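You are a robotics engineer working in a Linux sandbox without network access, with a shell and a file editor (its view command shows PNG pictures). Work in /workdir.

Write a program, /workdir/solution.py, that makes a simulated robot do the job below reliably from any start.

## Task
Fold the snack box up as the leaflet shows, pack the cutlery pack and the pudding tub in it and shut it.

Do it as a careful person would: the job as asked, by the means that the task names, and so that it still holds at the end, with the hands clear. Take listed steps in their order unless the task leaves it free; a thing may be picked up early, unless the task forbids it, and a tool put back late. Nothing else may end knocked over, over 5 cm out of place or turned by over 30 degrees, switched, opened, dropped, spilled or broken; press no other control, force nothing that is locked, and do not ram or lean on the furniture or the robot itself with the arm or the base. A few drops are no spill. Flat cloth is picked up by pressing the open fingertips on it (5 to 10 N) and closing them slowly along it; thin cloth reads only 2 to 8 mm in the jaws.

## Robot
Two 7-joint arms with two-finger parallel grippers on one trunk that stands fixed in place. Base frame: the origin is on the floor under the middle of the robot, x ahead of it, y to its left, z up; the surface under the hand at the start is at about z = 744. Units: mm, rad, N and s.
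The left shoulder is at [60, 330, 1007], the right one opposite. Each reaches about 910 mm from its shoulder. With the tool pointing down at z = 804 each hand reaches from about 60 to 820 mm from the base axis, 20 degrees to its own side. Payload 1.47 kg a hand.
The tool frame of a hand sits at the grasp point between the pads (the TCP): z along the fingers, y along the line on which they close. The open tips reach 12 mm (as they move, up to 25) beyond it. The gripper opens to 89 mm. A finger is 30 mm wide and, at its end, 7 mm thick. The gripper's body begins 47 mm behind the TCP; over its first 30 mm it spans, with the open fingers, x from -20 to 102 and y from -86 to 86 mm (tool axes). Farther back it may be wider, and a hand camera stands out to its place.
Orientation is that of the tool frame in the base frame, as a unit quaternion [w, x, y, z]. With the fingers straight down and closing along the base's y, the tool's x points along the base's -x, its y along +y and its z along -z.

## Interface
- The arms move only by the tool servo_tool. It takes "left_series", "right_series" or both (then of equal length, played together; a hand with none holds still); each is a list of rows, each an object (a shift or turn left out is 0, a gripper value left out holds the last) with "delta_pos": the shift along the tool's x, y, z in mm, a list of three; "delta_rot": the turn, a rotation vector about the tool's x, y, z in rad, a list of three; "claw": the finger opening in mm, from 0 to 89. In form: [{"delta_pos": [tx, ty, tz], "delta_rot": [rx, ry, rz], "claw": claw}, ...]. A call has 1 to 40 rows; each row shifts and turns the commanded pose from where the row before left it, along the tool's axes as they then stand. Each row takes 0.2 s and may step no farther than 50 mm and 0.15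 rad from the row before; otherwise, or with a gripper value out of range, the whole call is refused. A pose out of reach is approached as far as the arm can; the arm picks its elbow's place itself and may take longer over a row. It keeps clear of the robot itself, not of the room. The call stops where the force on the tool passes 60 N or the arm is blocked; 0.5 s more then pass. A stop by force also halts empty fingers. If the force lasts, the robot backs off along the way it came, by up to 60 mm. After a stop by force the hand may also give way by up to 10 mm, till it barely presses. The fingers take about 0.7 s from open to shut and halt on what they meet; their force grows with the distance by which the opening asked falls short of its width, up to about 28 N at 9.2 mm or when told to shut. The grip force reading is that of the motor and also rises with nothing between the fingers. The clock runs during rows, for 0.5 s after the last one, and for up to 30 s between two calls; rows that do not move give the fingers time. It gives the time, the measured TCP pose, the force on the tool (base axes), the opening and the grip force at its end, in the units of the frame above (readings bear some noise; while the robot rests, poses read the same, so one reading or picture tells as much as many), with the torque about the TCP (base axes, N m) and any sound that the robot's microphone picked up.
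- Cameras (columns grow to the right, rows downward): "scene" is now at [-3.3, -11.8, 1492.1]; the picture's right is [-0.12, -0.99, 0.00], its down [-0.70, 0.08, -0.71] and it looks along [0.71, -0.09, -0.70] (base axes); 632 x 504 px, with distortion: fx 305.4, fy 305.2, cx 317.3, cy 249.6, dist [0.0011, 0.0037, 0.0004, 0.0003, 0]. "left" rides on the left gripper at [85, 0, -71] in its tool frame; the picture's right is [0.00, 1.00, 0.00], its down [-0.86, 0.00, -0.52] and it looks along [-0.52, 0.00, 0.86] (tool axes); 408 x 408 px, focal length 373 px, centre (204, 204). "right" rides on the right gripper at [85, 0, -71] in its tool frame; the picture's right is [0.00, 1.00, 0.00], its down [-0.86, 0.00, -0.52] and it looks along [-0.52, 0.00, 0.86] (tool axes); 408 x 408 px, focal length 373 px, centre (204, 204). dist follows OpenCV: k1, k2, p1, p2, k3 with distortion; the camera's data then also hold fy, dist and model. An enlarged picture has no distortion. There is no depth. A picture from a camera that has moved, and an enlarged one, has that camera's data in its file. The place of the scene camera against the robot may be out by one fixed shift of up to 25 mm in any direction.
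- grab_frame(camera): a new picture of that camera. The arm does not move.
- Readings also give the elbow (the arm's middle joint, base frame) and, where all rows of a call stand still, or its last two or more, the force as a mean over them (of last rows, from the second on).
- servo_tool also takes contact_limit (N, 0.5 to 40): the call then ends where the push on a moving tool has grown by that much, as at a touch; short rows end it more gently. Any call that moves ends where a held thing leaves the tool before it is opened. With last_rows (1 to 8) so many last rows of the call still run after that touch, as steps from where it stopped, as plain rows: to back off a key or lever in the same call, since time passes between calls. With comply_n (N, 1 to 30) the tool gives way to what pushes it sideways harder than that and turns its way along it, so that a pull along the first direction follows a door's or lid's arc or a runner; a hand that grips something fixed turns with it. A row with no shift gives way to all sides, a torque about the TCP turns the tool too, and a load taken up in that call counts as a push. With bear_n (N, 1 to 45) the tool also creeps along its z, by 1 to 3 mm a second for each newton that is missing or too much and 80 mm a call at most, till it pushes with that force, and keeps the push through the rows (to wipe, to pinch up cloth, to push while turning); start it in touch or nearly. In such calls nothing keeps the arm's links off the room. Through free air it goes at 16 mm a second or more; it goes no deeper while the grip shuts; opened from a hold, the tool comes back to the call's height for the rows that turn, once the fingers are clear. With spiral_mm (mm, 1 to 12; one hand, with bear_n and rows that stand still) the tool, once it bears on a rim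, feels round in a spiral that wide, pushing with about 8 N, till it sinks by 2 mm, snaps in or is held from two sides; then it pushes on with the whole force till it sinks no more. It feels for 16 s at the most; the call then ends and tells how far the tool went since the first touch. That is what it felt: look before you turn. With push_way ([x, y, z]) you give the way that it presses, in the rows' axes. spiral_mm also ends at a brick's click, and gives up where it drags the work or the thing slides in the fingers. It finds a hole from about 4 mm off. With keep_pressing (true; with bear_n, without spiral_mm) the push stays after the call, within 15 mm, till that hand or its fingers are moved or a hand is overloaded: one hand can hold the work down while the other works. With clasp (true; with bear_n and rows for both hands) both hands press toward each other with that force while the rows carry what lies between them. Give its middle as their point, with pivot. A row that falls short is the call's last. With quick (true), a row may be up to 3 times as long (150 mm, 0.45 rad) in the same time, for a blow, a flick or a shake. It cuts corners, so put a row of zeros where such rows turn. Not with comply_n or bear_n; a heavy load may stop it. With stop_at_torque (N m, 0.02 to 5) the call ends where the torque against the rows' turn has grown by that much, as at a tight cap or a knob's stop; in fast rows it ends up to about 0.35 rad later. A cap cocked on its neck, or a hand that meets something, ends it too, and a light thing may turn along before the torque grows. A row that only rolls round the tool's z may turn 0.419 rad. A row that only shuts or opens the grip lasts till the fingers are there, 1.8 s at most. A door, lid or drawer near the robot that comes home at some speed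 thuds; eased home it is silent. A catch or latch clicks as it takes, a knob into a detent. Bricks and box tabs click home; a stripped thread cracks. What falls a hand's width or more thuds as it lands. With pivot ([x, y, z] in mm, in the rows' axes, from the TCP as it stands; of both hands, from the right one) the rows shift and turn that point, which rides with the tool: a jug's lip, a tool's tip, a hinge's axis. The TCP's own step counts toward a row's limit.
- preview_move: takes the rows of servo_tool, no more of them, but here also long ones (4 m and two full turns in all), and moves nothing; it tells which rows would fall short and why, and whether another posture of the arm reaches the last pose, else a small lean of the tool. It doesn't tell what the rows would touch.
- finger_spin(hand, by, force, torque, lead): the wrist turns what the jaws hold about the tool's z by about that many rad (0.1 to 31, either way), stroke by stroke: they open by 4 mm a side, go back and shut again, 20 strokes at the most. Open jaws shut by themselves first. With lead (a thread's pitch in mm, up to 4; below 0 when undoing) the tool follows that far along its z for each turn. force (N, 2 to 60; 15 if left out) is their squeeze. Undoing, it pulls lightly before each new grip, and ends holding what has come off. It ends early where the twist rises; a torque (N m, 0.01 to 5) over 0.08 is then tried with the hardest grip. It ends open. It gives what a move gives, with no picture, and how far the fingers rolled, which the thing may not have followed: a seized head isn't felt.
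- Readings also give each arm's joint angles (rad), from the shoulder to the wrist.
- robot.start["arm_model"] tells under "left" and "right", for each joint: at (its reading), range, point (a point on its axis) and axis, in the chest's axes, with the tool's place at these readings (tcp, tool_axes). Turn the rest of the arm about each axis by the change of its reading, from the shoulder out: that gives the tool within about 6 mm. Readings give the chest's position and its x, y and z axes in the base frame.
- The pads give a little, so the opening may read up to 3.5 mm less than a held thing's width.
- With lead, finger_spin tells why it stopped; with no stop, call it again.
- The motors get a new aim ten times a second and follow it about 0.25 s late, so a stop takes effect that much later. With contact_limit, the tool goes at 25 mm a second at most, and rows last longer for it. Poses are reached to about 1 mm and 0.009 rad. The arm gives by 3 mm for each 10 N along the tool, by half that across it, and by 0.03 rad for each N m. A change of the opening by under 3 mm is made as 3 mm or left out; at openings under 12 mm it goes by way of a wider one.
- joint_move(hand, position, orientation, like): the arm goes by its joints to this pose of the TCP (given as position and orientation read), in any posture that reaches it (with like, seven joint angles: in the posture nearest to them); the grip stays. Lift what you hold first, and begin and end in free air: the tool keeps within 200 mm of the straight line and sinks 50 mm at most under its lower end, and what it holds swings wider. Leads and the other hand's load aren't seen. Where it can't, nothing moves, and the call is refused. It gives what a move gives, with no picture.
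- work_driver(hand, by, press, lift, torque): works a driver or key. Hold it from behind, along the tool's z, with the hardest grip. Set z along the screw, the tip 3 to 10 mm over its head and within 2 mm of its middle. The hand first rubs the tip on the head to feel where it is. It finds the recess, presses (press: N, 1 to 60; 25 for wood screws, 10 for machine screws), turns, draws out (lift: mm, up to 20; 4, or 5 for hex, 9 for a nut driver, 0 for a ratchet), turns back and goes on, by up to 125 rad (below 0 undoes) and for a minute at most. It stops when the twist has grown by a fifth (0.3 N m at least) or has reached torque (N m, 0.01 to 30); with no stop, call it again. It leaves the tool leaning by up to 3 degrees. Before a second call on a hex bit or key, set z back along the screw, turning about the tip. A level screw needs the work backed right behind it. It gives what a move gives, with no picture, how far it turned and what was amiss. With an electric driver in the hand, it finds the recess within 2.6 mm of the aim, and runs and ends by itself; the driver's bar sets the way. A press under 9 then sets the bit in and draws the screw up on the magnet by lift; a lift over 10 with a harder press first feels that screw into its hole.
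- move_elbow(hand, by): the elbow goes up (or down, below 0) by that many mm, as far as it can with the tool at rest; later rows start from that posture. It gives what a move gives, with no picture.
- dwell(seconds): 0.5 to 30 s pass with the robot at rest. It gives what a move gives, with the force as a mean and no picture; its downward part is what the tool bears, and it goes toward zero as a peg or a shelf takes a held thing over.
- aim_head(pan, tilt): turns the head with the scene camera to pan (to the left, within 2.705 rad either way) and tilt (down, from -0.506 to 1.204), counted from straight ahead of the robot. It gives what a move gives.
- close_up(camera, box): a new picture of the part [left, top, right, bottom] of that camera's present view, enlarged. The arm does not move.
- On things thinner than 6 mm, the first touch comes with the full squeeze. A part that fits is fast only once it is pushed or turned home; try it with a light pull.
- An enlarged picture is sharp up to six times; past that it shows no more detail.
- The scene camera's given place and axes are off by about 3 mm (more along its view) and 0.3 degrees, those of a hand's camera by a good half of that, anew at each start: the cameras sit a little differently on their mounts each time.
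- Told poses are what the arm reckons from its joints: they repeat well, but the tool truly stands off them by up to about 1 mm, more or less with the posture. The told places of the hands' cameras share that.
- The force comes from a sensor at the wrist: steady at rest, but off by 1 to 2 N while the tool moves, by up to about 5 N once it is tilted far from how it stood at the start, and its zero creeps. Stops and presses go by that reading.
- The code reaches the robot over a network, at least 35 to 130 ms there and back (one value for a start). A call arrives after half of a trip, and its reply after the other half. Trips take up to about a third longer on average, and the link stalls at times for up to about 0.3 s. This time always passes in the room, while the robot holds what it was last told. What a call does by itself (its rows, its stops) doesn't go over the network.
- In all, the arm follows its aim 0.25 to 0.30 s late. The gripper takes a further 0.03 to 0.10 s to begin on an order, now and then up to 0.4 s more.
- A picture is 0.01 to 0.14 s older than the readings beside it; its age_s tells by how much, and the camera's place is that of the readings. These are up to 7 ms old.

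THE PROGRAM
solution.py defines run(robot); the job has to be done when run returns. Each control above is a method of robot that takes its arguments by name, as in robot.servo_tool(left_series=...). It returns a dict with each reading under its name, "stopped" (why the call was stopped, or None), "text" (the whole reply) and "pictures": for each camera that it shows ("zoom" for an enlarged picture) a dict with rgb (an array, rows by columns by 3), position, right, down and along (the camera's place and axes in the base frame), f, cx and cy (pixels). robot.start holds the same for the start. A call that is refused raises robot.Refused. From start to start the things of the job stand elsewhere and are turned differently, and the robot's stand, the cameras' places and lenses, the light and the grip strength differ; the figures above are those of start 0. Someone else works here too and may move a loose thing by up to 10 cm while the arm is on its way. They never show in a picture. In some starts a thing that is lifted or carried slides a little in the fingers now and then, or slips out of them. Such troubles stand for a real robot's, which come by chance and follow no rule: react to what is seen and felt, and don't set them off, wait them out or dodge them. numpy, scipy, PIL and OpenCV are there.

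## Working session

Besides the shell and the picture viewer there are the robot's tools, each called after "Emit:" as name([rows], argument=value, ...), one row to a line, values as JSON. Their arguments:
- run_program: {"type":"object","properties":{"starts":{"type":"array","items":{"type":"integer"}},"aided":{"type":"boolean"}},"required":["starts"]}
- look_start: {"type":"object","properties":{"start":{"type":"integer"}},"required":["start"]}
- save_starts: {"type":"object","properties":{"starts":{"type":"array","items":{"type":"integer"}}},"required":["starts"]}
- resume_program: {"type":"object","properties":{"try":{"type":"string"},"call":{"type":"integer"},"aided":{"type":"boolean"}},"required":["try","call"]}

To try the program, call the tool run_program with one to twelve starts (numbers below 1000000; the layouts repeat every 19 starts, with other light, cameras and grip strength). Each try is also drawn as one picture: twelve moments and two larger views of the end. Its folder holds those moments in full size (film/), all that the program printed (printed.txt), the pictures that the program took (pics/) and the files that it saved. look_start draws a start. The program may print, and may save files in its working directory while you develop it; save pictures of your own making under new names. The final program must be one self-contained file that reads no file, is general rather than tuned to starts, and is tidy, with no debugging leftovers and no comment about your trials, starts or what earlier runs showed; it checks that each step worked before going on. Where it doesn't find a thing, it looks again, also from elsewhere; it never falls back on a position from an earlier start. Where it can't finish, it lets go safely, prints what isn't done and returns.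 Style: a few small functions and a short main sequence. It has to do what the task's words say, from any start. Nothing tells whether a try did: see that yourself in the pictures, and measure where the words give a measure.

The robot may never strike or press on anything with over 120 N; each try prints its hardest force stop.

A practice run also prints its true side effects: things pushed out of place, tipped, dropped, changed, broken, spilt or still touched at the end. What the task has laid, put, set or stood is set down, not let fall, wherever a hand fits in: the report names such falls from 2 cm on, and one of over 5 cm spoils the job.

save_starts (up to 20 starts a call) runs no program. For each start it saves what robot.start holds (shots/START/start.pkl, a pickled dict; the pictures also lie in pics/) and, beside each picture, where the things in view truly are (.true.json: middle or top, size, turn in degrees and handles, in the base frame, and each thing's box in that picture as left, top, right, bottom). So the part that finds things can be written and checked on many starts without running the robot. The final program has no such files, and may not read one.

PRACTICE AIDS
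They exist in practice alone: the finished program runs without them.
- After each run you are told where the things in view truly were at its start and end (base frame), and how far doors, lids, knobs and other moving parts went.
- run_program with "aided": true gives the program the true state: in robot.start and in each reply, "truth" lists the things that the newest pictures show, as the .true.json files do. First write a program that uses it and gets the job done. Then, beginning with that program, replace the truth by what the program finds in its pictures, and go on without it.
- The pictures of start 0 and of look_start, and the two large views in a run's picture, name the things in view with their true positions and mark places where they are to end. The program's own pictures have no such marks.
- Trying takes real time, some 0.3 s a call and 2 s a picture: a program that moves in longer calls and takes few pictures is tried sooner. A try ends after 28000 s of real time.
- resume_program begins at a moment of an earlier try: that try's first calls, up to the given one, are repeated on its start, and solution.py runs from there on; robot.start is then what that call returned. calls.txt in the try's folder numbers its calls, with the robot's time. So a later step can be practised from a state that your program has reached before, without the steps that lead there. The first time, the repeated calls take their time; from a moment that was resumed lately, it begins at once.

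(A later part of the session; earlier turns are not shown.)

```bash
cd /workdir && cat src/e_placing.py && cat src/f_tray.py
```

```text
# ---------------------------------------------------------------- laying the blank out

AHEAD = box_frame(flat_blank(400, -165, ROUGH_TABLE_Z, -90))
ASIDE = {RIGHT: tip_at((200, -560, 1000), out=20, front=5, camera=0, claw=30),
         LEFT: tip_at((275, 205, 870), out=20, front=-5, camera=0, claw=30)}
TOUCH, CENTROID = 15, vec((0, 65))
NOTCHES = vec((165, 70, 1), (165, -70, -1), (133, 131, 0))  # u, v and the way along v in which a notch is open


def clear_view(arms):
    for side in SIDES:
        arms.take_posture(side, ASIDE[side])


def survey(arms, eyes):
    clear_view(arms)
    for pan in (-0.25, -0.7, 0.2):
        arms.call("aim_head", pan=pan, tilt=0.9)
        if eyes.survey(ROUGH_TABLE_Z):
            return
    raise Setback("the blank is not in view")


def spots(points, places):
    """Points of the box frame for each of many places (x, y, yaw), as complex numbers."""
    return places[:, :2] @ [[1], [1j]] + np.exp(1j * np.radians(places[:, 2:])) * (points[:, :2] @ [1, 1j])


def sample(eyes, plan, points, places):
    """The values of a map of the table under the points, for each place."""
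    cells = (spots(points, places + place_of(eyes.bias)) - complex(*GRID[0, 0])) / CELL
    return map_coordinates(plan, [cells.real, cells.imag], order=1, mode="nearest")


def rim(eyes):
    """Points along the edges of all panels as they now stand, in the box frame."""
    shapes = outlines({**eyes.box, **dict.fromkeys(PLACE, 0)}).values()
    return np.vstack([np.linspace(a, b, 6) for shape in shapes for a, b in zip(shape, np.roll(shape, 1, 0))])


def clearance(eyes):
    """How far each point of the blank's rim now is from other things."""
    return sample(eyes, eyes.room, rim(eyes), place_of(eyes.box)[None])[0]


def excess(value):
    return np.maximum(value, 0)


def clash(eyes, points, places, margin=35):
    """A penalty for lying close to other things or too far over the table's edge."""
    room = sample(eyes, eyes.room, points, places).min(1)
    depth = sample(eyes, eyes.depth, PANELS["base"].outline, places).min(1)
    return 3 * excess(8 - room) + excess(margin - room) ** 2 / 60 + 3 * excess(10 - depth)


def distance_to(shoulder, points):
    return np.abs(points - complex(*shoulder[:2]))


def strain(poses, places):
    """A penalty for wrists that would be too far from their shoulders or too near the robot."""
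    cost = 0
    for side, pose in poses:
        u, v, z = drawn_back(pose, WRIST).p
        wrist = spots(vec((side * u, v)), places)[:, 0]
        own, other = distance_to(SHOULDER[side], wrist), distance_to(SHOULDER[-side], wrist)
        reach = np.hypot(own, ROUGH_TABLE_Z + z - SHOULDER[side][2])
        cost += sum(excess(value) ** 2 for value in (reach - 685, 215 - own, 240 - other, 165 - wrist.real)) / 60
    return cost


def jut(eyes, places):
    """How far the front wall juts out over the table's edge where it is lifted."""
    return -sample(eyes, eyes.depth, vec((-70, -120)), places)[:, 0]


def edge_strain(places):
    return strain(((LEFT, at_front_wall(0, 70, 8, 22)), (RIGHT, BASE_HOLD)), places)


def at_edge(eyes, places):
    """The cost of places for raising the front wall.

    Parts of the blank that touch another thing are moved as little as possible, as it may ride along.
    """
    points, gaps = rim(eyes), clearance(eyes)
    travel = np.abs(spots(points, places) - spots(points, place_of(eyes.box)[None]))
    return (0.02 * np.abs(places[:, 1] + 170) + 0.1 * np.abs(places[:, 2] + 98) + (jut(eyes, places) - 30) ** 2 / 20
            + 0.02 * travel.mean(1) + 0.12 * (travel * (gaps < TOUCH)).max(1)
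            + edge_strain(places) + clash(eyes, points[gaps > 30], places))


def in_reach(eyes, places):
    """The cost of places for the folds that are still to come."""
    either_hand = ON_WALL, PINCH, BACK_EAR_PATH[0], front_grip(8), at_side_wall(50, 48)
    poses = [(RIGHT, lid_grip(80)), *itertools.product(SIDES, either_hand)]
    if eyes.box["back"]:
        poses += [(LEFT, berth_of(TUB, TUB_PITCH))]
    else:
        poses += [(LEFT, BACK_HOLD), (RIGHT, under_wing(9)), (RIGHT, lid_grip(62))]
    depth = sample(eyes, eyes.depth, vec((-100, -CREASE), (100, -CREASE), (-204, 30), (-440, 170)), places).min(1)
    return (0.03 * np.linalg.norm(places[:, :2] - (510, -170), axis=1) + 0.3 * np.abs(places[:, 2] + 98)
            + excess(60 - depth) ** 2 / 60 + strain(poses, places) + clash(eyes, rim(eyes), places, 45))


def route(eyes, goal):
    """Closely spaced places that lead the blank to the goal, bent away from other things like an elastic band."""
    start = place_of(eyes.box)
    places = np.linspace(start, goal, 1 + math.ceil(np.abs((goal - start) / (25, 25, 7)).max()))
    swerves = vec(*itertools.product(range(-20, 21, 2), range(-20, 21, 2), [0]))
    free_rim = rim(eyes)[clearance(eyes) > 30]
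    for _, k in itertools.product(range(15), range(1, len(places) - 1)):
        options = (places[k - 1] + places[k + 1]) / 2 + swerves
        places[k] = options[(clash(eyes, free_rim, options, 45) + (swerves ** 2).sum(1) / 12).argmin()]
    travel = np.append(0, np.linalg.norm(np.diff(places, axis=0) * (1, 1, 3), axis=1).cumsum())
    marks = np.linspace(0, travel[-1], 2 + int(travel[-1] / 4))
    return np.column_stack([np.interp(marks, travel, column) for column in places.T])


def lean_to_reach(distance):
    return math.degrees(math.asin(np.clip((distance - 695) / 235, 0, 0.7)))


def fingertip_track(side, track, z):
    """Base-frame poses of the closed fingers along a track on the table, leaning toward the shoulder.

    They lean less on a track toward the shoulder, where card would wedge under them.
    """
    def pose(point):
        way = SHOULDER[side] - point
        lean = np.interp(np.linalg.norm(way[:2]), (400, 600, 690 + 4 * usual, 860), (12, usual, usual, 45))
        return turned(tip_at(point, lean, spot=(-15, 0)), point, Z, bearing(way))

    first, last = distance_to(SHOULDER[side], track[0]), distance_to(SHOULDER[side], track[-1])
    usual = np.interp((first - last) / (1 + abs(track[-1] - track[0])), (0.2, 0.6), (30, 18))
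    return [pose(vec(point.real, point.imag, z)) for point in track]


def feel_table(arms, eyes):
    """Finds the table's height by touching the blank, then measures the blank again at that height."""
    arms.frame, track = AHEAD, spots(vec((0, 0)), place_of(eyes.box)[None])[0]
    pose = arms.to_box(RIGHT, *fingertip_track(RIGHT, track, eyes.box["z"] + CARD))
    arms.approach(RIGHT, shifted(pose, z=130), shifted(pose, z=26))
    require(arms.feel_way(RIGHT, shifted(pose, z=-28), step=1.5), "the table was not felt")
    z = eyes.box["z"] + arms.pose(RIGHT).p[2] - pose.p[2]
    arms.move(RIGHT, shifted(pose, z=140))
    arms.take_posture(RIGHT, ASIDE[RIGHT])
    eyes.survey(z)
    calibrate(arms, eyes)


def lag(pair, places):
    """How far the fingertips would have to pull toward the open ends of their notches, where they slip out."""
    moves = np.diff(spots(CENTROID, places)[:, 0]) / np.exp(1j * np.radians(places[1:, 2]))
    lever = np.where(moves.real < 0, *pair[:, 1]) - CENTROID[0, 1]
    twist = 120 * np.radians(np.diff(places[:, 2])) + moves.real * lever / 165
    return sum(excess((moves.imag + side * twist) * notch[2]).sum() for side, notch in zip(SIDES, pair))


def choose_notches(eyes, places):
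    """The least cost of pushing the blank through the places, and the notch in its rim for each hand."""
    def cost(side, notch):
        track, depth = spots(notch, places), sample(eyes, eyes.depth, notch, places)
        own, other = distance_to(SHOULDER[side], track), distance_to(SHOULDER[-side], track)
        return (38 * (notch[0, 2] == 0) + excess(own.max() - 780) ** 2 / 200 + 10 * excess(own.max() - 860)
                + excess(350 - own.min()) + 2 * excess(330 - other.min())
                + 10 * excess(15 - depth[0, 0]) + 3 * excess(10 - depth.min())
                + 4 * excess(40 - sample(eyes, eyes.room, notch, places).min()))

    pairs = [vec(right, left * (-1, 1, 1)) for right, left in itertools.product(NOTCHES, repeat=2)]
    costs = [sum(map(cost, SIDES, pair[:, None])) + 2.5 * lag(pair, places) + 25 * (pair[:, 2].prod() < 0)
             + excess(150 - np.diff(spots(pair, places)).imag.min()) for pair in pairs]
    return min(costs), pairs[np.argmin(costs)]


def next_stop(eyes, goal):
    """The goal, or a place to change notches at if no pair of them serves well all the way."""
    def effort(*stops):
        legs = [np.linspace(a, b, 8) for a, b in zip((start, *stops), stops)]
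        return sum(60 + choose_notches(eyes, leg)[0] + clash(eyes, free_rim, leg[-1:], 60)[0] for leg in legs)

    start, free_rim, shifts = place_of(eyes.box), rim(eyes)[clearance(eyes) > 30], range(-80, 81, 40)
    stops = (start + share * (goal - start) + (x, y, 0) for share in (0.1, 0.3, 0.6) for x in shifts for y in shifts)
    return min([(goal,), *((stop, goal) for stop in stops)], key=lambda way: effort(*way))[0]


def drag(arms, eyes, places):
    """Slides the blank through the places, caged between two fingertips on the table, for as long as it follows."""
    arms.frame, series = AHEAD, {}
    for side, track in zip(SIDES, spots(choose_notches(eyes, places)[1], places).T):
        overrun = track[-1] + vec(4, 7, 10) * np.exp(1j * np.angle(track[-1] - track[-2]))
        poses = fingertip_track(side, np.append(track, overrun), eyes.box["z"])
        arms.take_posture(side, shifted(poses[0], z=140))
        arms.press(side, arms.to_box(side, poses[0]), 11)
        series[side] = [shifted(pose, z=arms.aim[side].p[2] - poses[0].p[2]) for pose in poses]
    for done in range(0, len(series[RIGHT]), 12):
        stopped = arms.play({side: series[side][done:done + 12] for side in SIDES})
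        require(not stopped, stopped)
        expected = places[:done + 12][-1]
        eyes.box.update(zip(PLACE, expected))
        if (np.abs(place_of(eyes.look()) - expected) > (28, 28, 11)).any():
            break
    arms.play({side: [shifted(arms.aim[side], z=z) for z in (6, 15, 50, 95, 140)] for side in SIDES})
    clear_view(arms)
    eyes.look()


def overview(arms, eyes):
    clear_view(arms)
    eyes.look()
    eyes.map_table()


def best_place(eyes, cost):
    places = vec(*itertools.product(range(280, 641, 6), range(-460, 21, 15), range(-120, -69, 5)))
    return places[cost(eyes, places).argmin()]


def slide_to_edge(arms, eyes):
    """Drags the flat blank until its front wall juts out over the table's edge."""
    overview(arms, eyes)
    if clearance(eyes).min() < TOUCH and not eyes.as_found:
        eyes.as_found = place_of(eyes.box), search_table(arms, eyes, TUB)[0]
    goal = best_place(eyes, at_edge)
    for drags in itertools.count():
        here = place_of(eyes.box)[None]
        at_ease = edge_strain(here) < edge_strain(goal[None]) + 5 + 10 * drags ** 2
        if at_ease and 17 < jut(eyes, here) < 70 and (np.abs(goal - here) < (40, 40, 10)).all():
            return get_ready(arms, eyes)
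        require(drags < 6, "the blank does not follow the fingers")
        drag(arms, eyes, route(eyes, next_stop(eyes, goal)))


def get_ready(arms, eyes):
    calibrate(arms, eyes)
    arms.frame = box_frame(eyes.box)
    for side in SIDES:
        arms.rest(side)


def calibrate(arms, eyes):
    """Measures the scene camera's error against a hand camera, whose own error cancels between opposite views."""
    arms.frame, fits = box_frame({**eyes.box, "yaw": -90}), []
    for camera in (180, 0):
        arms.approach(RIGHT, tip_at((115 * cos(camera), 30, 250), camera=camera, claw=89))
        fits.append(eyes.fit(eyes.box, *eyes.hand_evidence(RIGHT)))
    arms.take_posture(RIGHT, ASIDE[RIGHT])
    require(np.abs(place_of(fits[0]) - place_of(fits[1])).max() < 15, "the blank moved while it was measured")
    seen = eyes.fit(eyes.biased(eyes.box, 1), *eyes.scene_evidence(), size=0.03)
    seen.update(zip("xyz", eyes.scene.position + (box_frame(seen)[0] - eyes.scene.position) / seen["size"]))
    eyes.box.update({key: (fits[0][key] + fits[1][key]) / 2 for key in PLACE})
    eyes.bias = {key: seen[key] - eyes.box[key] for key in eyes.bias}


# ---------------------------------------------------------------- folding the tray

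def front_grip(lean):
    return turned(tip_at((42, -CREASE, 20), out=30), (0, -CREASE, 0), X, lean)


def take_front_wall(arms, side, lean):
    grip = front_grip(lean)
    arms.approach(side, shifted(grip, u=30, v=-10, z=130, claw=40), shifted(grip, z=60, claw=40))
    arms.move(side, shifted(grip, claw=40), step=15)
    require(0.8 < arms.grip(side, 0) < 5, "the front wall is not in the jaws")


def free_front_wall(arms, side):
    arms.grip(side, 26)
    arms.park(side, shifted(front_grip(3), z=55, claw=26), shifted(front_grip(3), u=30, v=-15, z=130, claw=26))


def hold_board(arms, eyes):
    """Holds the board down with the left hand, on the bare part between the pack and the tub."""
    (middle, direction), (tub, _) = (search_table(arms, eyes, thing) for thing in (PACK, TUB))
    across = rot(Z, direction) @ Y
    x, y, _ = middle + 55 * np.sign((tub - middle) @ across) * across
    pose, = fingertip_track(LEFT, [complex(x, y)], eyes.box["z"] + BOARD)
    arms.take_posture(LEFT, shifted(pose, z=140))
    arms.press(LEFT, arms.to_box(LEFT, pose), 4)


def tow(arms, eyes, goal=None):
    """Slides the blank by its standing front wall to the goal, or to where both hands can work on it best."""
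    grips = []
    arms.park(RIGHT)
    take_front_wall(arms, RIGHT, 6)
    for place in route(eyes, best_place(eyes, in_reach) if goal is None else goal)[::-3][::-1]:
        eyes.box.update(zip(PLACE, place))
        arms.frame = box_frame(eyes.box)
        grips.append(arms.to_base(RIGHT, front_grip(6)))
    arms.move(RIGHT, *(arms.to_box(RIGHT, grip) for grip in grips), step=15, turn=4)
    free_front_wall(arms, RIGHT)
    require(np.abs(place_of(eyes.box) - place_of(eyes.look())).max() < 15, "the blank did not follow the hand")


def return_board(arms, eyes, blank_place, tub_place):
    """Slides the blank back to where it lay, if the board with the tub has ridden along on it."""
    if np.linalg.norm(search_table(arms, eyes, TUB)[0] - tub_place) > 25:
        tow(arms, eyes, blank_place)
        overview(arms, eyes)
    eyes.as_found = None


def bring_in_reach(arms, eyes):
    """Tows the blank to where it is folded, holding the board down if that lies on it."""
    overview(arms, eyes)
    pinned = clearance(eyes).min() < TOUCH
    if pinned and eyes.as_found:
        return_board(arms, eyes, *eyes.as_found)
    if pinned:
        hold_board(arms, eyes)
    tow(arms, eyes)
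    if pinned:
        arms.lift_off(LEFT)
    clear_view(arms)
    eyes.look()
    get_ready(arms, eyes)


def at_front_wall(angle, radius, lean, past=0):
    """The side of the closed fingers against the front wall, with the tips reaching past that point."""
    point = 70, -CREASE - radius * cos(angle), radius * sin(angle)
    return drawn_back(tip_at(point, 18, lean, camera=90, spot=(15, 0)), -past)


def spread_hold(u, v, turn):
    """Both fingertips wide apart on the card, so that it can neither slide nor swivel."""
    return turned(tip_at((u, v, CARD), out=38, claw=74, spot=(-15, 0)), (u, v, 0), Z, turn)


BASE_HOLD = spread_hold(0, 68, 12)


def fold_front_wall(arms, eyes):
    """Lifts the front wall where it juts out over the table's edge, and bends it well past upright."""
    bend = [at_front_wall(*point) for point in (
        (35, 55, 12, 17), (55, 51, 15, 8), (80, 45, 18), (100, 45, 20), (120, 45, 22), (135, 45, 24), (149, 45, 25))]
    if eyes.box["front"] < 30:
        slide_to_edge(arms, eyes)
        lift = [at_front_wall(*point) for point in (
            (0, 70, 8, 22), (0, 56.5, 8, 22), (10, 56.5, 9, 21), (22, 56, 10, 20))]
    else:
        lift = [shifted(bend[0], v=-22)]
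    arms.press(RIGHT, BASE_HOLD, 15)
    arms.approach(LEFT, shifted(lift[0], u=40, z=110), shifted(lift[0], z=40))
    arms.move(LEFT, *lift, *bend, step=6)
    arms.wait(10)
    arms.move(LEFT, *bend[:1:-1], at_front_wall(65, 45, 16), step=8)
    arms.park(LEFT, at_front_wall(70, 110, 12))
    arms.lift_off(RIGHT)
    slip = np.abs(place_of(eyes.box) - place_of(eyes.look("front")))
    require(eyes.box["front"] > 70 and (slip < (14, 14, 7)).all(), "the front wall was not bent far enough")
    eyes.settle(84, "front")


BACK_HOLD = tip_at((135, 92, CARD), out=48, front=-10, spot=(-15, 0))


def start_back_wall(arms, eyes):
    """Breaks the back crease by swinging the base up while the back wall is held down."""
    if eyes.look("base")["base"] < 15:
        take_front_wall(arms, RIGHT, 6)
        arms.press(LEFT, BACK_HOLD, 9)
        swing = [turned(front_grip(6 + 0.4 * angle), (0, CREASE, 0), X, -angle) for angle in range(0, 81, 10)]
        arms.move(RIGHT, *swing, step=20)
        arms.wait(3)
        arms.move(RIGHT, *swing[:2:-1], step=20)
        arms.grip(RIGHT, 30)
        arms.park(RIGHT, drawn_back(swing[3], 80, claw=30))
        arms.lift_off(LEFT)
    require(eyes.look("base")["base"] > 15, "the back crease has sprung flat")


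def under_wing(angle, outward=0):
    """The closed fingers behind the root of the right wing when the back wall stands at that angle."""
    u, front, radius = (np.interp(angle, (50, 80, 115), row)
                        for row in ((106, 103, 101), (0, -17, -8), (140, 135, 122)))
    return tip_at((u + outward, CREASE + radius * cos(angle), radius * sin(angle)), 55, front)


def lift_lid(arms):
    arms.approach(RIGHT, shifted(under_wing(9, 75), v=-20, z=90), under_wing(9, 65))
    arms.move(RIGHT, *map(under_wing, (9, 20, 35, 50, 65, 80, 95, 110, 118)), step=15)
    arms.wait(5)
    arms.move(RIGHT, under_wing(100), under_wing(80), under_wing(62, 8), step=8)
    arms.park(RIGHT, under_wing(55, 110))


def lid_grip(angle):
    """The jaws on the lid's corner, across the right wing, when the back wall stands at that angle."""
    return turned(tip_at((79, CREASE, 160), 66, spot=(-15, 0)), (0, CREASE, CARD), X, angle - 90)


def fold_back_wall(arms, eyes):
    """Lifts the lid until the back wall stands by itself, then bends that well past upright."""
    arms.press(LEFT, spread_hold(199, 8, -33), 22)
    eyes.settle(0, "base")
    for _ in range(3):
        if eyes.box["back"] < 53:
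            lift_lid(arms)
            eyes.look("back")
    angle = eyes.box["back"]
    require(angle > 45, "the back wall sank down again")
    start = shifted(lid_grip(angle), claw=64)
    arms.approach(RIGHT, swung_out(start, 90), swung_out(start, 45))
    arms.move(RIGHT, start, shifted(lid_grip(angle + 5), claw=30), step=15)
    require(0.8 < arms.grip(RIGHT, 0) < 6, "the lid is not in the jaws")
    swing = [lid_grip(step) for step in range(92, 153, 10)]
    arms.move(RIGHT, *swing, step=15)
    arms.wait(20)
    arms.move(RIGHT, *swing[::-1], step=15)
    arms.move(RIGHT, *(shifted(lid_grip(90), claw=claw) for claw in range(14, 57, 6)))
    arms.park(RIGHT, drawn_back(lid_grip(90), 90, claw=56))
    arms.lift_off(LEFT)
    require(eyes.look("back")["back"] > 80, "the back wall does not stand")


def on_ear(end, angle):
    """A point on the front (end -1) or back (end +1) ear when that is turned in by the angle."""
    hinge = vec(EAR_CREASE, end * (CREASE + 33 * cos(82)), 33 * sin(82))
    return hinge + 42 * (cos(angle) * X + sin(angle) * vec(0, -end * sin(82), cos(82)))


BACK_EAR_PATH = [tip_at(on_ear(1, angle), out, front, camera, spot=(15, 0)) for angle, out, front, camera in (
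    (-35, 60, 0, 205), (5, 60, 3, 205), (30, 56, 18, 210), (70, 46, 30, 206),
    (110, 40, 29, 192), (135, 38, 27, 183), (160, 38, 27, 180))]
FRONT_EAR_PATH = [tip_at(on_ear(-1, angle), 38, spot=(15, 0)) for angle in (-50, 10, 40, 70, 100, 125, 149)]


def turn_ears_in(arms, side):
    for path, ways_in in ((BACK_EAR_PATH, [(90, -20, 50), (35, 0, 10)]), (FRONT_EAR_PATH, [(20, 0, 55), (0, 0, 10)])):
        arms.approach(side, *(shifted(path[0], *way) for way in ways_in))
        arms.move(side, *path, step=15)
        arms.wait(10)
        arms.move(side, *path[5:2:-1], shifted(path[3], u=30, z=55), step=15)


def at_side_wall(angle, out, radius=107):
    return tip_at((SIDE_CREASE + radius * cos(angle), -18, radius * sin(angle)), out, 20, 90)


def raise_side(arms, eyes, side):
    """Turns the ears in and breaks the side crease, while the other hand tips this side off the table."""
    take_front_wall(arms, -side, 8)
    level, edge, tilt = arms.frame, vec(152 if eyes.box["outer", -side] < 20 else 101, 0, 0), 15
    arms.move(-side, turned(front_grip(8), edge, Y, tilt), step=10, turn=3)
    Q = rot(Y, -side * tilt)
    arms.frame = level[0] + level[1] @ (Q @ edge - edge) * side, level[1] @ Q
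    turn_ears_in(arms, side)
    under = at_side_wall(-14, 58, 114)
    arms.move(side, shifted(under, u=50, z=90), shifted(under, u=45, z=20), shifted(under, u=40), under, step=25)
    path = [at_side_wall(*point) for point in ((5, 54), (20, 50), (35, 48), (50, 48), (65, 48), (83, 48))]
    arms.move(side, *path, step=15)
    arms.wait(10)
    arms.move(side, path[4], at_side_wall(40, 50), shifted(at_side_wall(35, 50), u=55, z=40), step=20)
    arms.frame = level
    arms.park(side)
    arms.move(-side, front_grip(8), front_grip(3), step=10, turn=3)
    free_front_wall(arms, -side)
    eyes.settle(90, ("front ear", side))
    box = eyes.look(("outer", side), ("back ear", side))
    require(box["outer", side] > 30 and box["back ear", side] > 60, "the ears or the side wall sprang back")
    eyes.settle(90, ("back ear", side))


def straighten_back_wall(arms, eyes):
    """Nudges the back wall upright by the lid's corner, so that its ears lie below the side wall's top."""
    def rear_pad(angle, gap=0):
        return tip_at((85, CREASE + 148 * cos(angle) + gap, 148 * sin(angle)), 60, -12, claw=64, spot=(-15, 32))

    push, angle = 91, eyes.box["back"]
    for _ in range(3):
        start, end = rear_pad(angle, 36), rear_pad(88, 32)
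        arms.approach(RIGHT, swung_out(start, 100), swung_out(start, 45))
        arms.move(RIGHT, start, *map(rear_pad, np.linspace(angle, push, 4)), step=8)
        arms.wait(5)
        arms.move(RIGHT, end, step=4)
        arms.park(RIGHT, swung_out(end, 100))
        angle = eyes.glance()["back"]
        if angle > 86:
            return
        push += min(89 - angle, 6)
    require(angle > 80, "the back wall leans back")


def inner_finger(u, z, claw=45):
    return tip_at((u, -18, z), 0, 20, 90, claw, (0, -claw / 2))


def stand_up(arms, side):
    """Stands the straight side wall up and bends its upper half over the ears."""
    start = at_side_wall(33, 25)
    arms.approach(side, shifted(start, u=50, z=90), shifted(start, u=35))
    arms.move(side, start, at_side_wall(50, 18), at_side_wall(65, 5), at_side_wall(72, 0), step=20)
    arms.move(side, *map(inner_finger, (133, 110, 85, 68, 60), (100, 104, 103, 90, 72)), step=12)


def stand_up_again(arms, side):
    """Stands up a side wall that has sprung open, and presses its top strip flat with the upper finger."""
    def lower_finger(u, z, out=66, front=0, claw=24, yaw=-25):
        return turned(tip_at((u, -30, z), out, front, 90, claw, (-15, claw / 2)), (u, -30, z), Z, yaw)

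    arms.approach(side, lower_finger(225, 130), lower_finger(175, 40))
    arms.move(side, *map(lower_finger, (135, 120, 98, 97, 95), (40, 46, 49, 42, 31)), step=5)
    arms.wait(10)
    way_over = lower_finger(101, 49), lower_finger(104, 46, 35, 20, 70, -15), lower_finger(105, 49, 15, 20, 48, -5)
    arms.move(side, *way_over, step=5, turn=4)


def roll_down(arms, side):
    zero = arms.force(side)
    for point in ((60, 60), (60, 50), (63, 35, 41), (68, 22, 36), (79, 20, 24), (90, 20, 13)):
        arms.move(side, inner_finger(*point), step=3)
        require((arms.force(side) - zero)[2] < 12, "the inner wall is caught")


PINCH = tip_at((98.4, -18, 22.5), 0, 20, 90)
ON_WALL = turned(tip_at((96, -5, WALL + CARD), front=20, camera=0, spot=(-15, 0)), (96, -5, 0), Z, 25)
ON_WALL = turned(shifted(ON_WALL, u=-9), (96, 0, WALL), Y, -4)


def pinch_wall(arms, side):
    """Pinches the double wall flat and eases off, so that its tabs drop into their slots."""
    arms.move(side, shifted(PINCH, claw=13), step=1)
    for _ in range(7):
        if arms.grip(side, 0) < 7.5:
            break
        arms.grip(side, 18)
    arms.grip(side, 9)
    arms.grip(side, 30)
    arms.move(side, drawn_back(PINCH, 90, claw=30), step=15)


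def press_tabs_home(arms, side):
    arms.move(side, shifted(ON_WALL, u=70, v=-50, z=90))
    arms.press(side, ON_WALL, 25, done=lambda: arms.clicks)
    arms.lift_off(side)
    require(arms.clicks, "the tabs did not click")


def roll_side(arms, eyes, side):
    """Rolls a side wall in over the ears and locks its tabs, while the other hand holds the front wall."""
    take_front_wall(arms, -side, 3)
    if side == RIGHT:
        straighten_back_wall(arms, eyes)
    (stand_up_again if eyes.box["inner", side] else stand_up)(arms, side)
    roll_down(arms, side)
    eyes.settle(55, ("top", side), ("inner", side))
    pinch_wall(arms, side)
    press_tabs_home(arms, side)
    free_front_wall(arms, -side)
    arms.clicks, eyes.box["back"] = 0, 88
    eyes.settle(90, "front", ("outer", side), ("top", side), ("inner", side))
    eyes.look()
```

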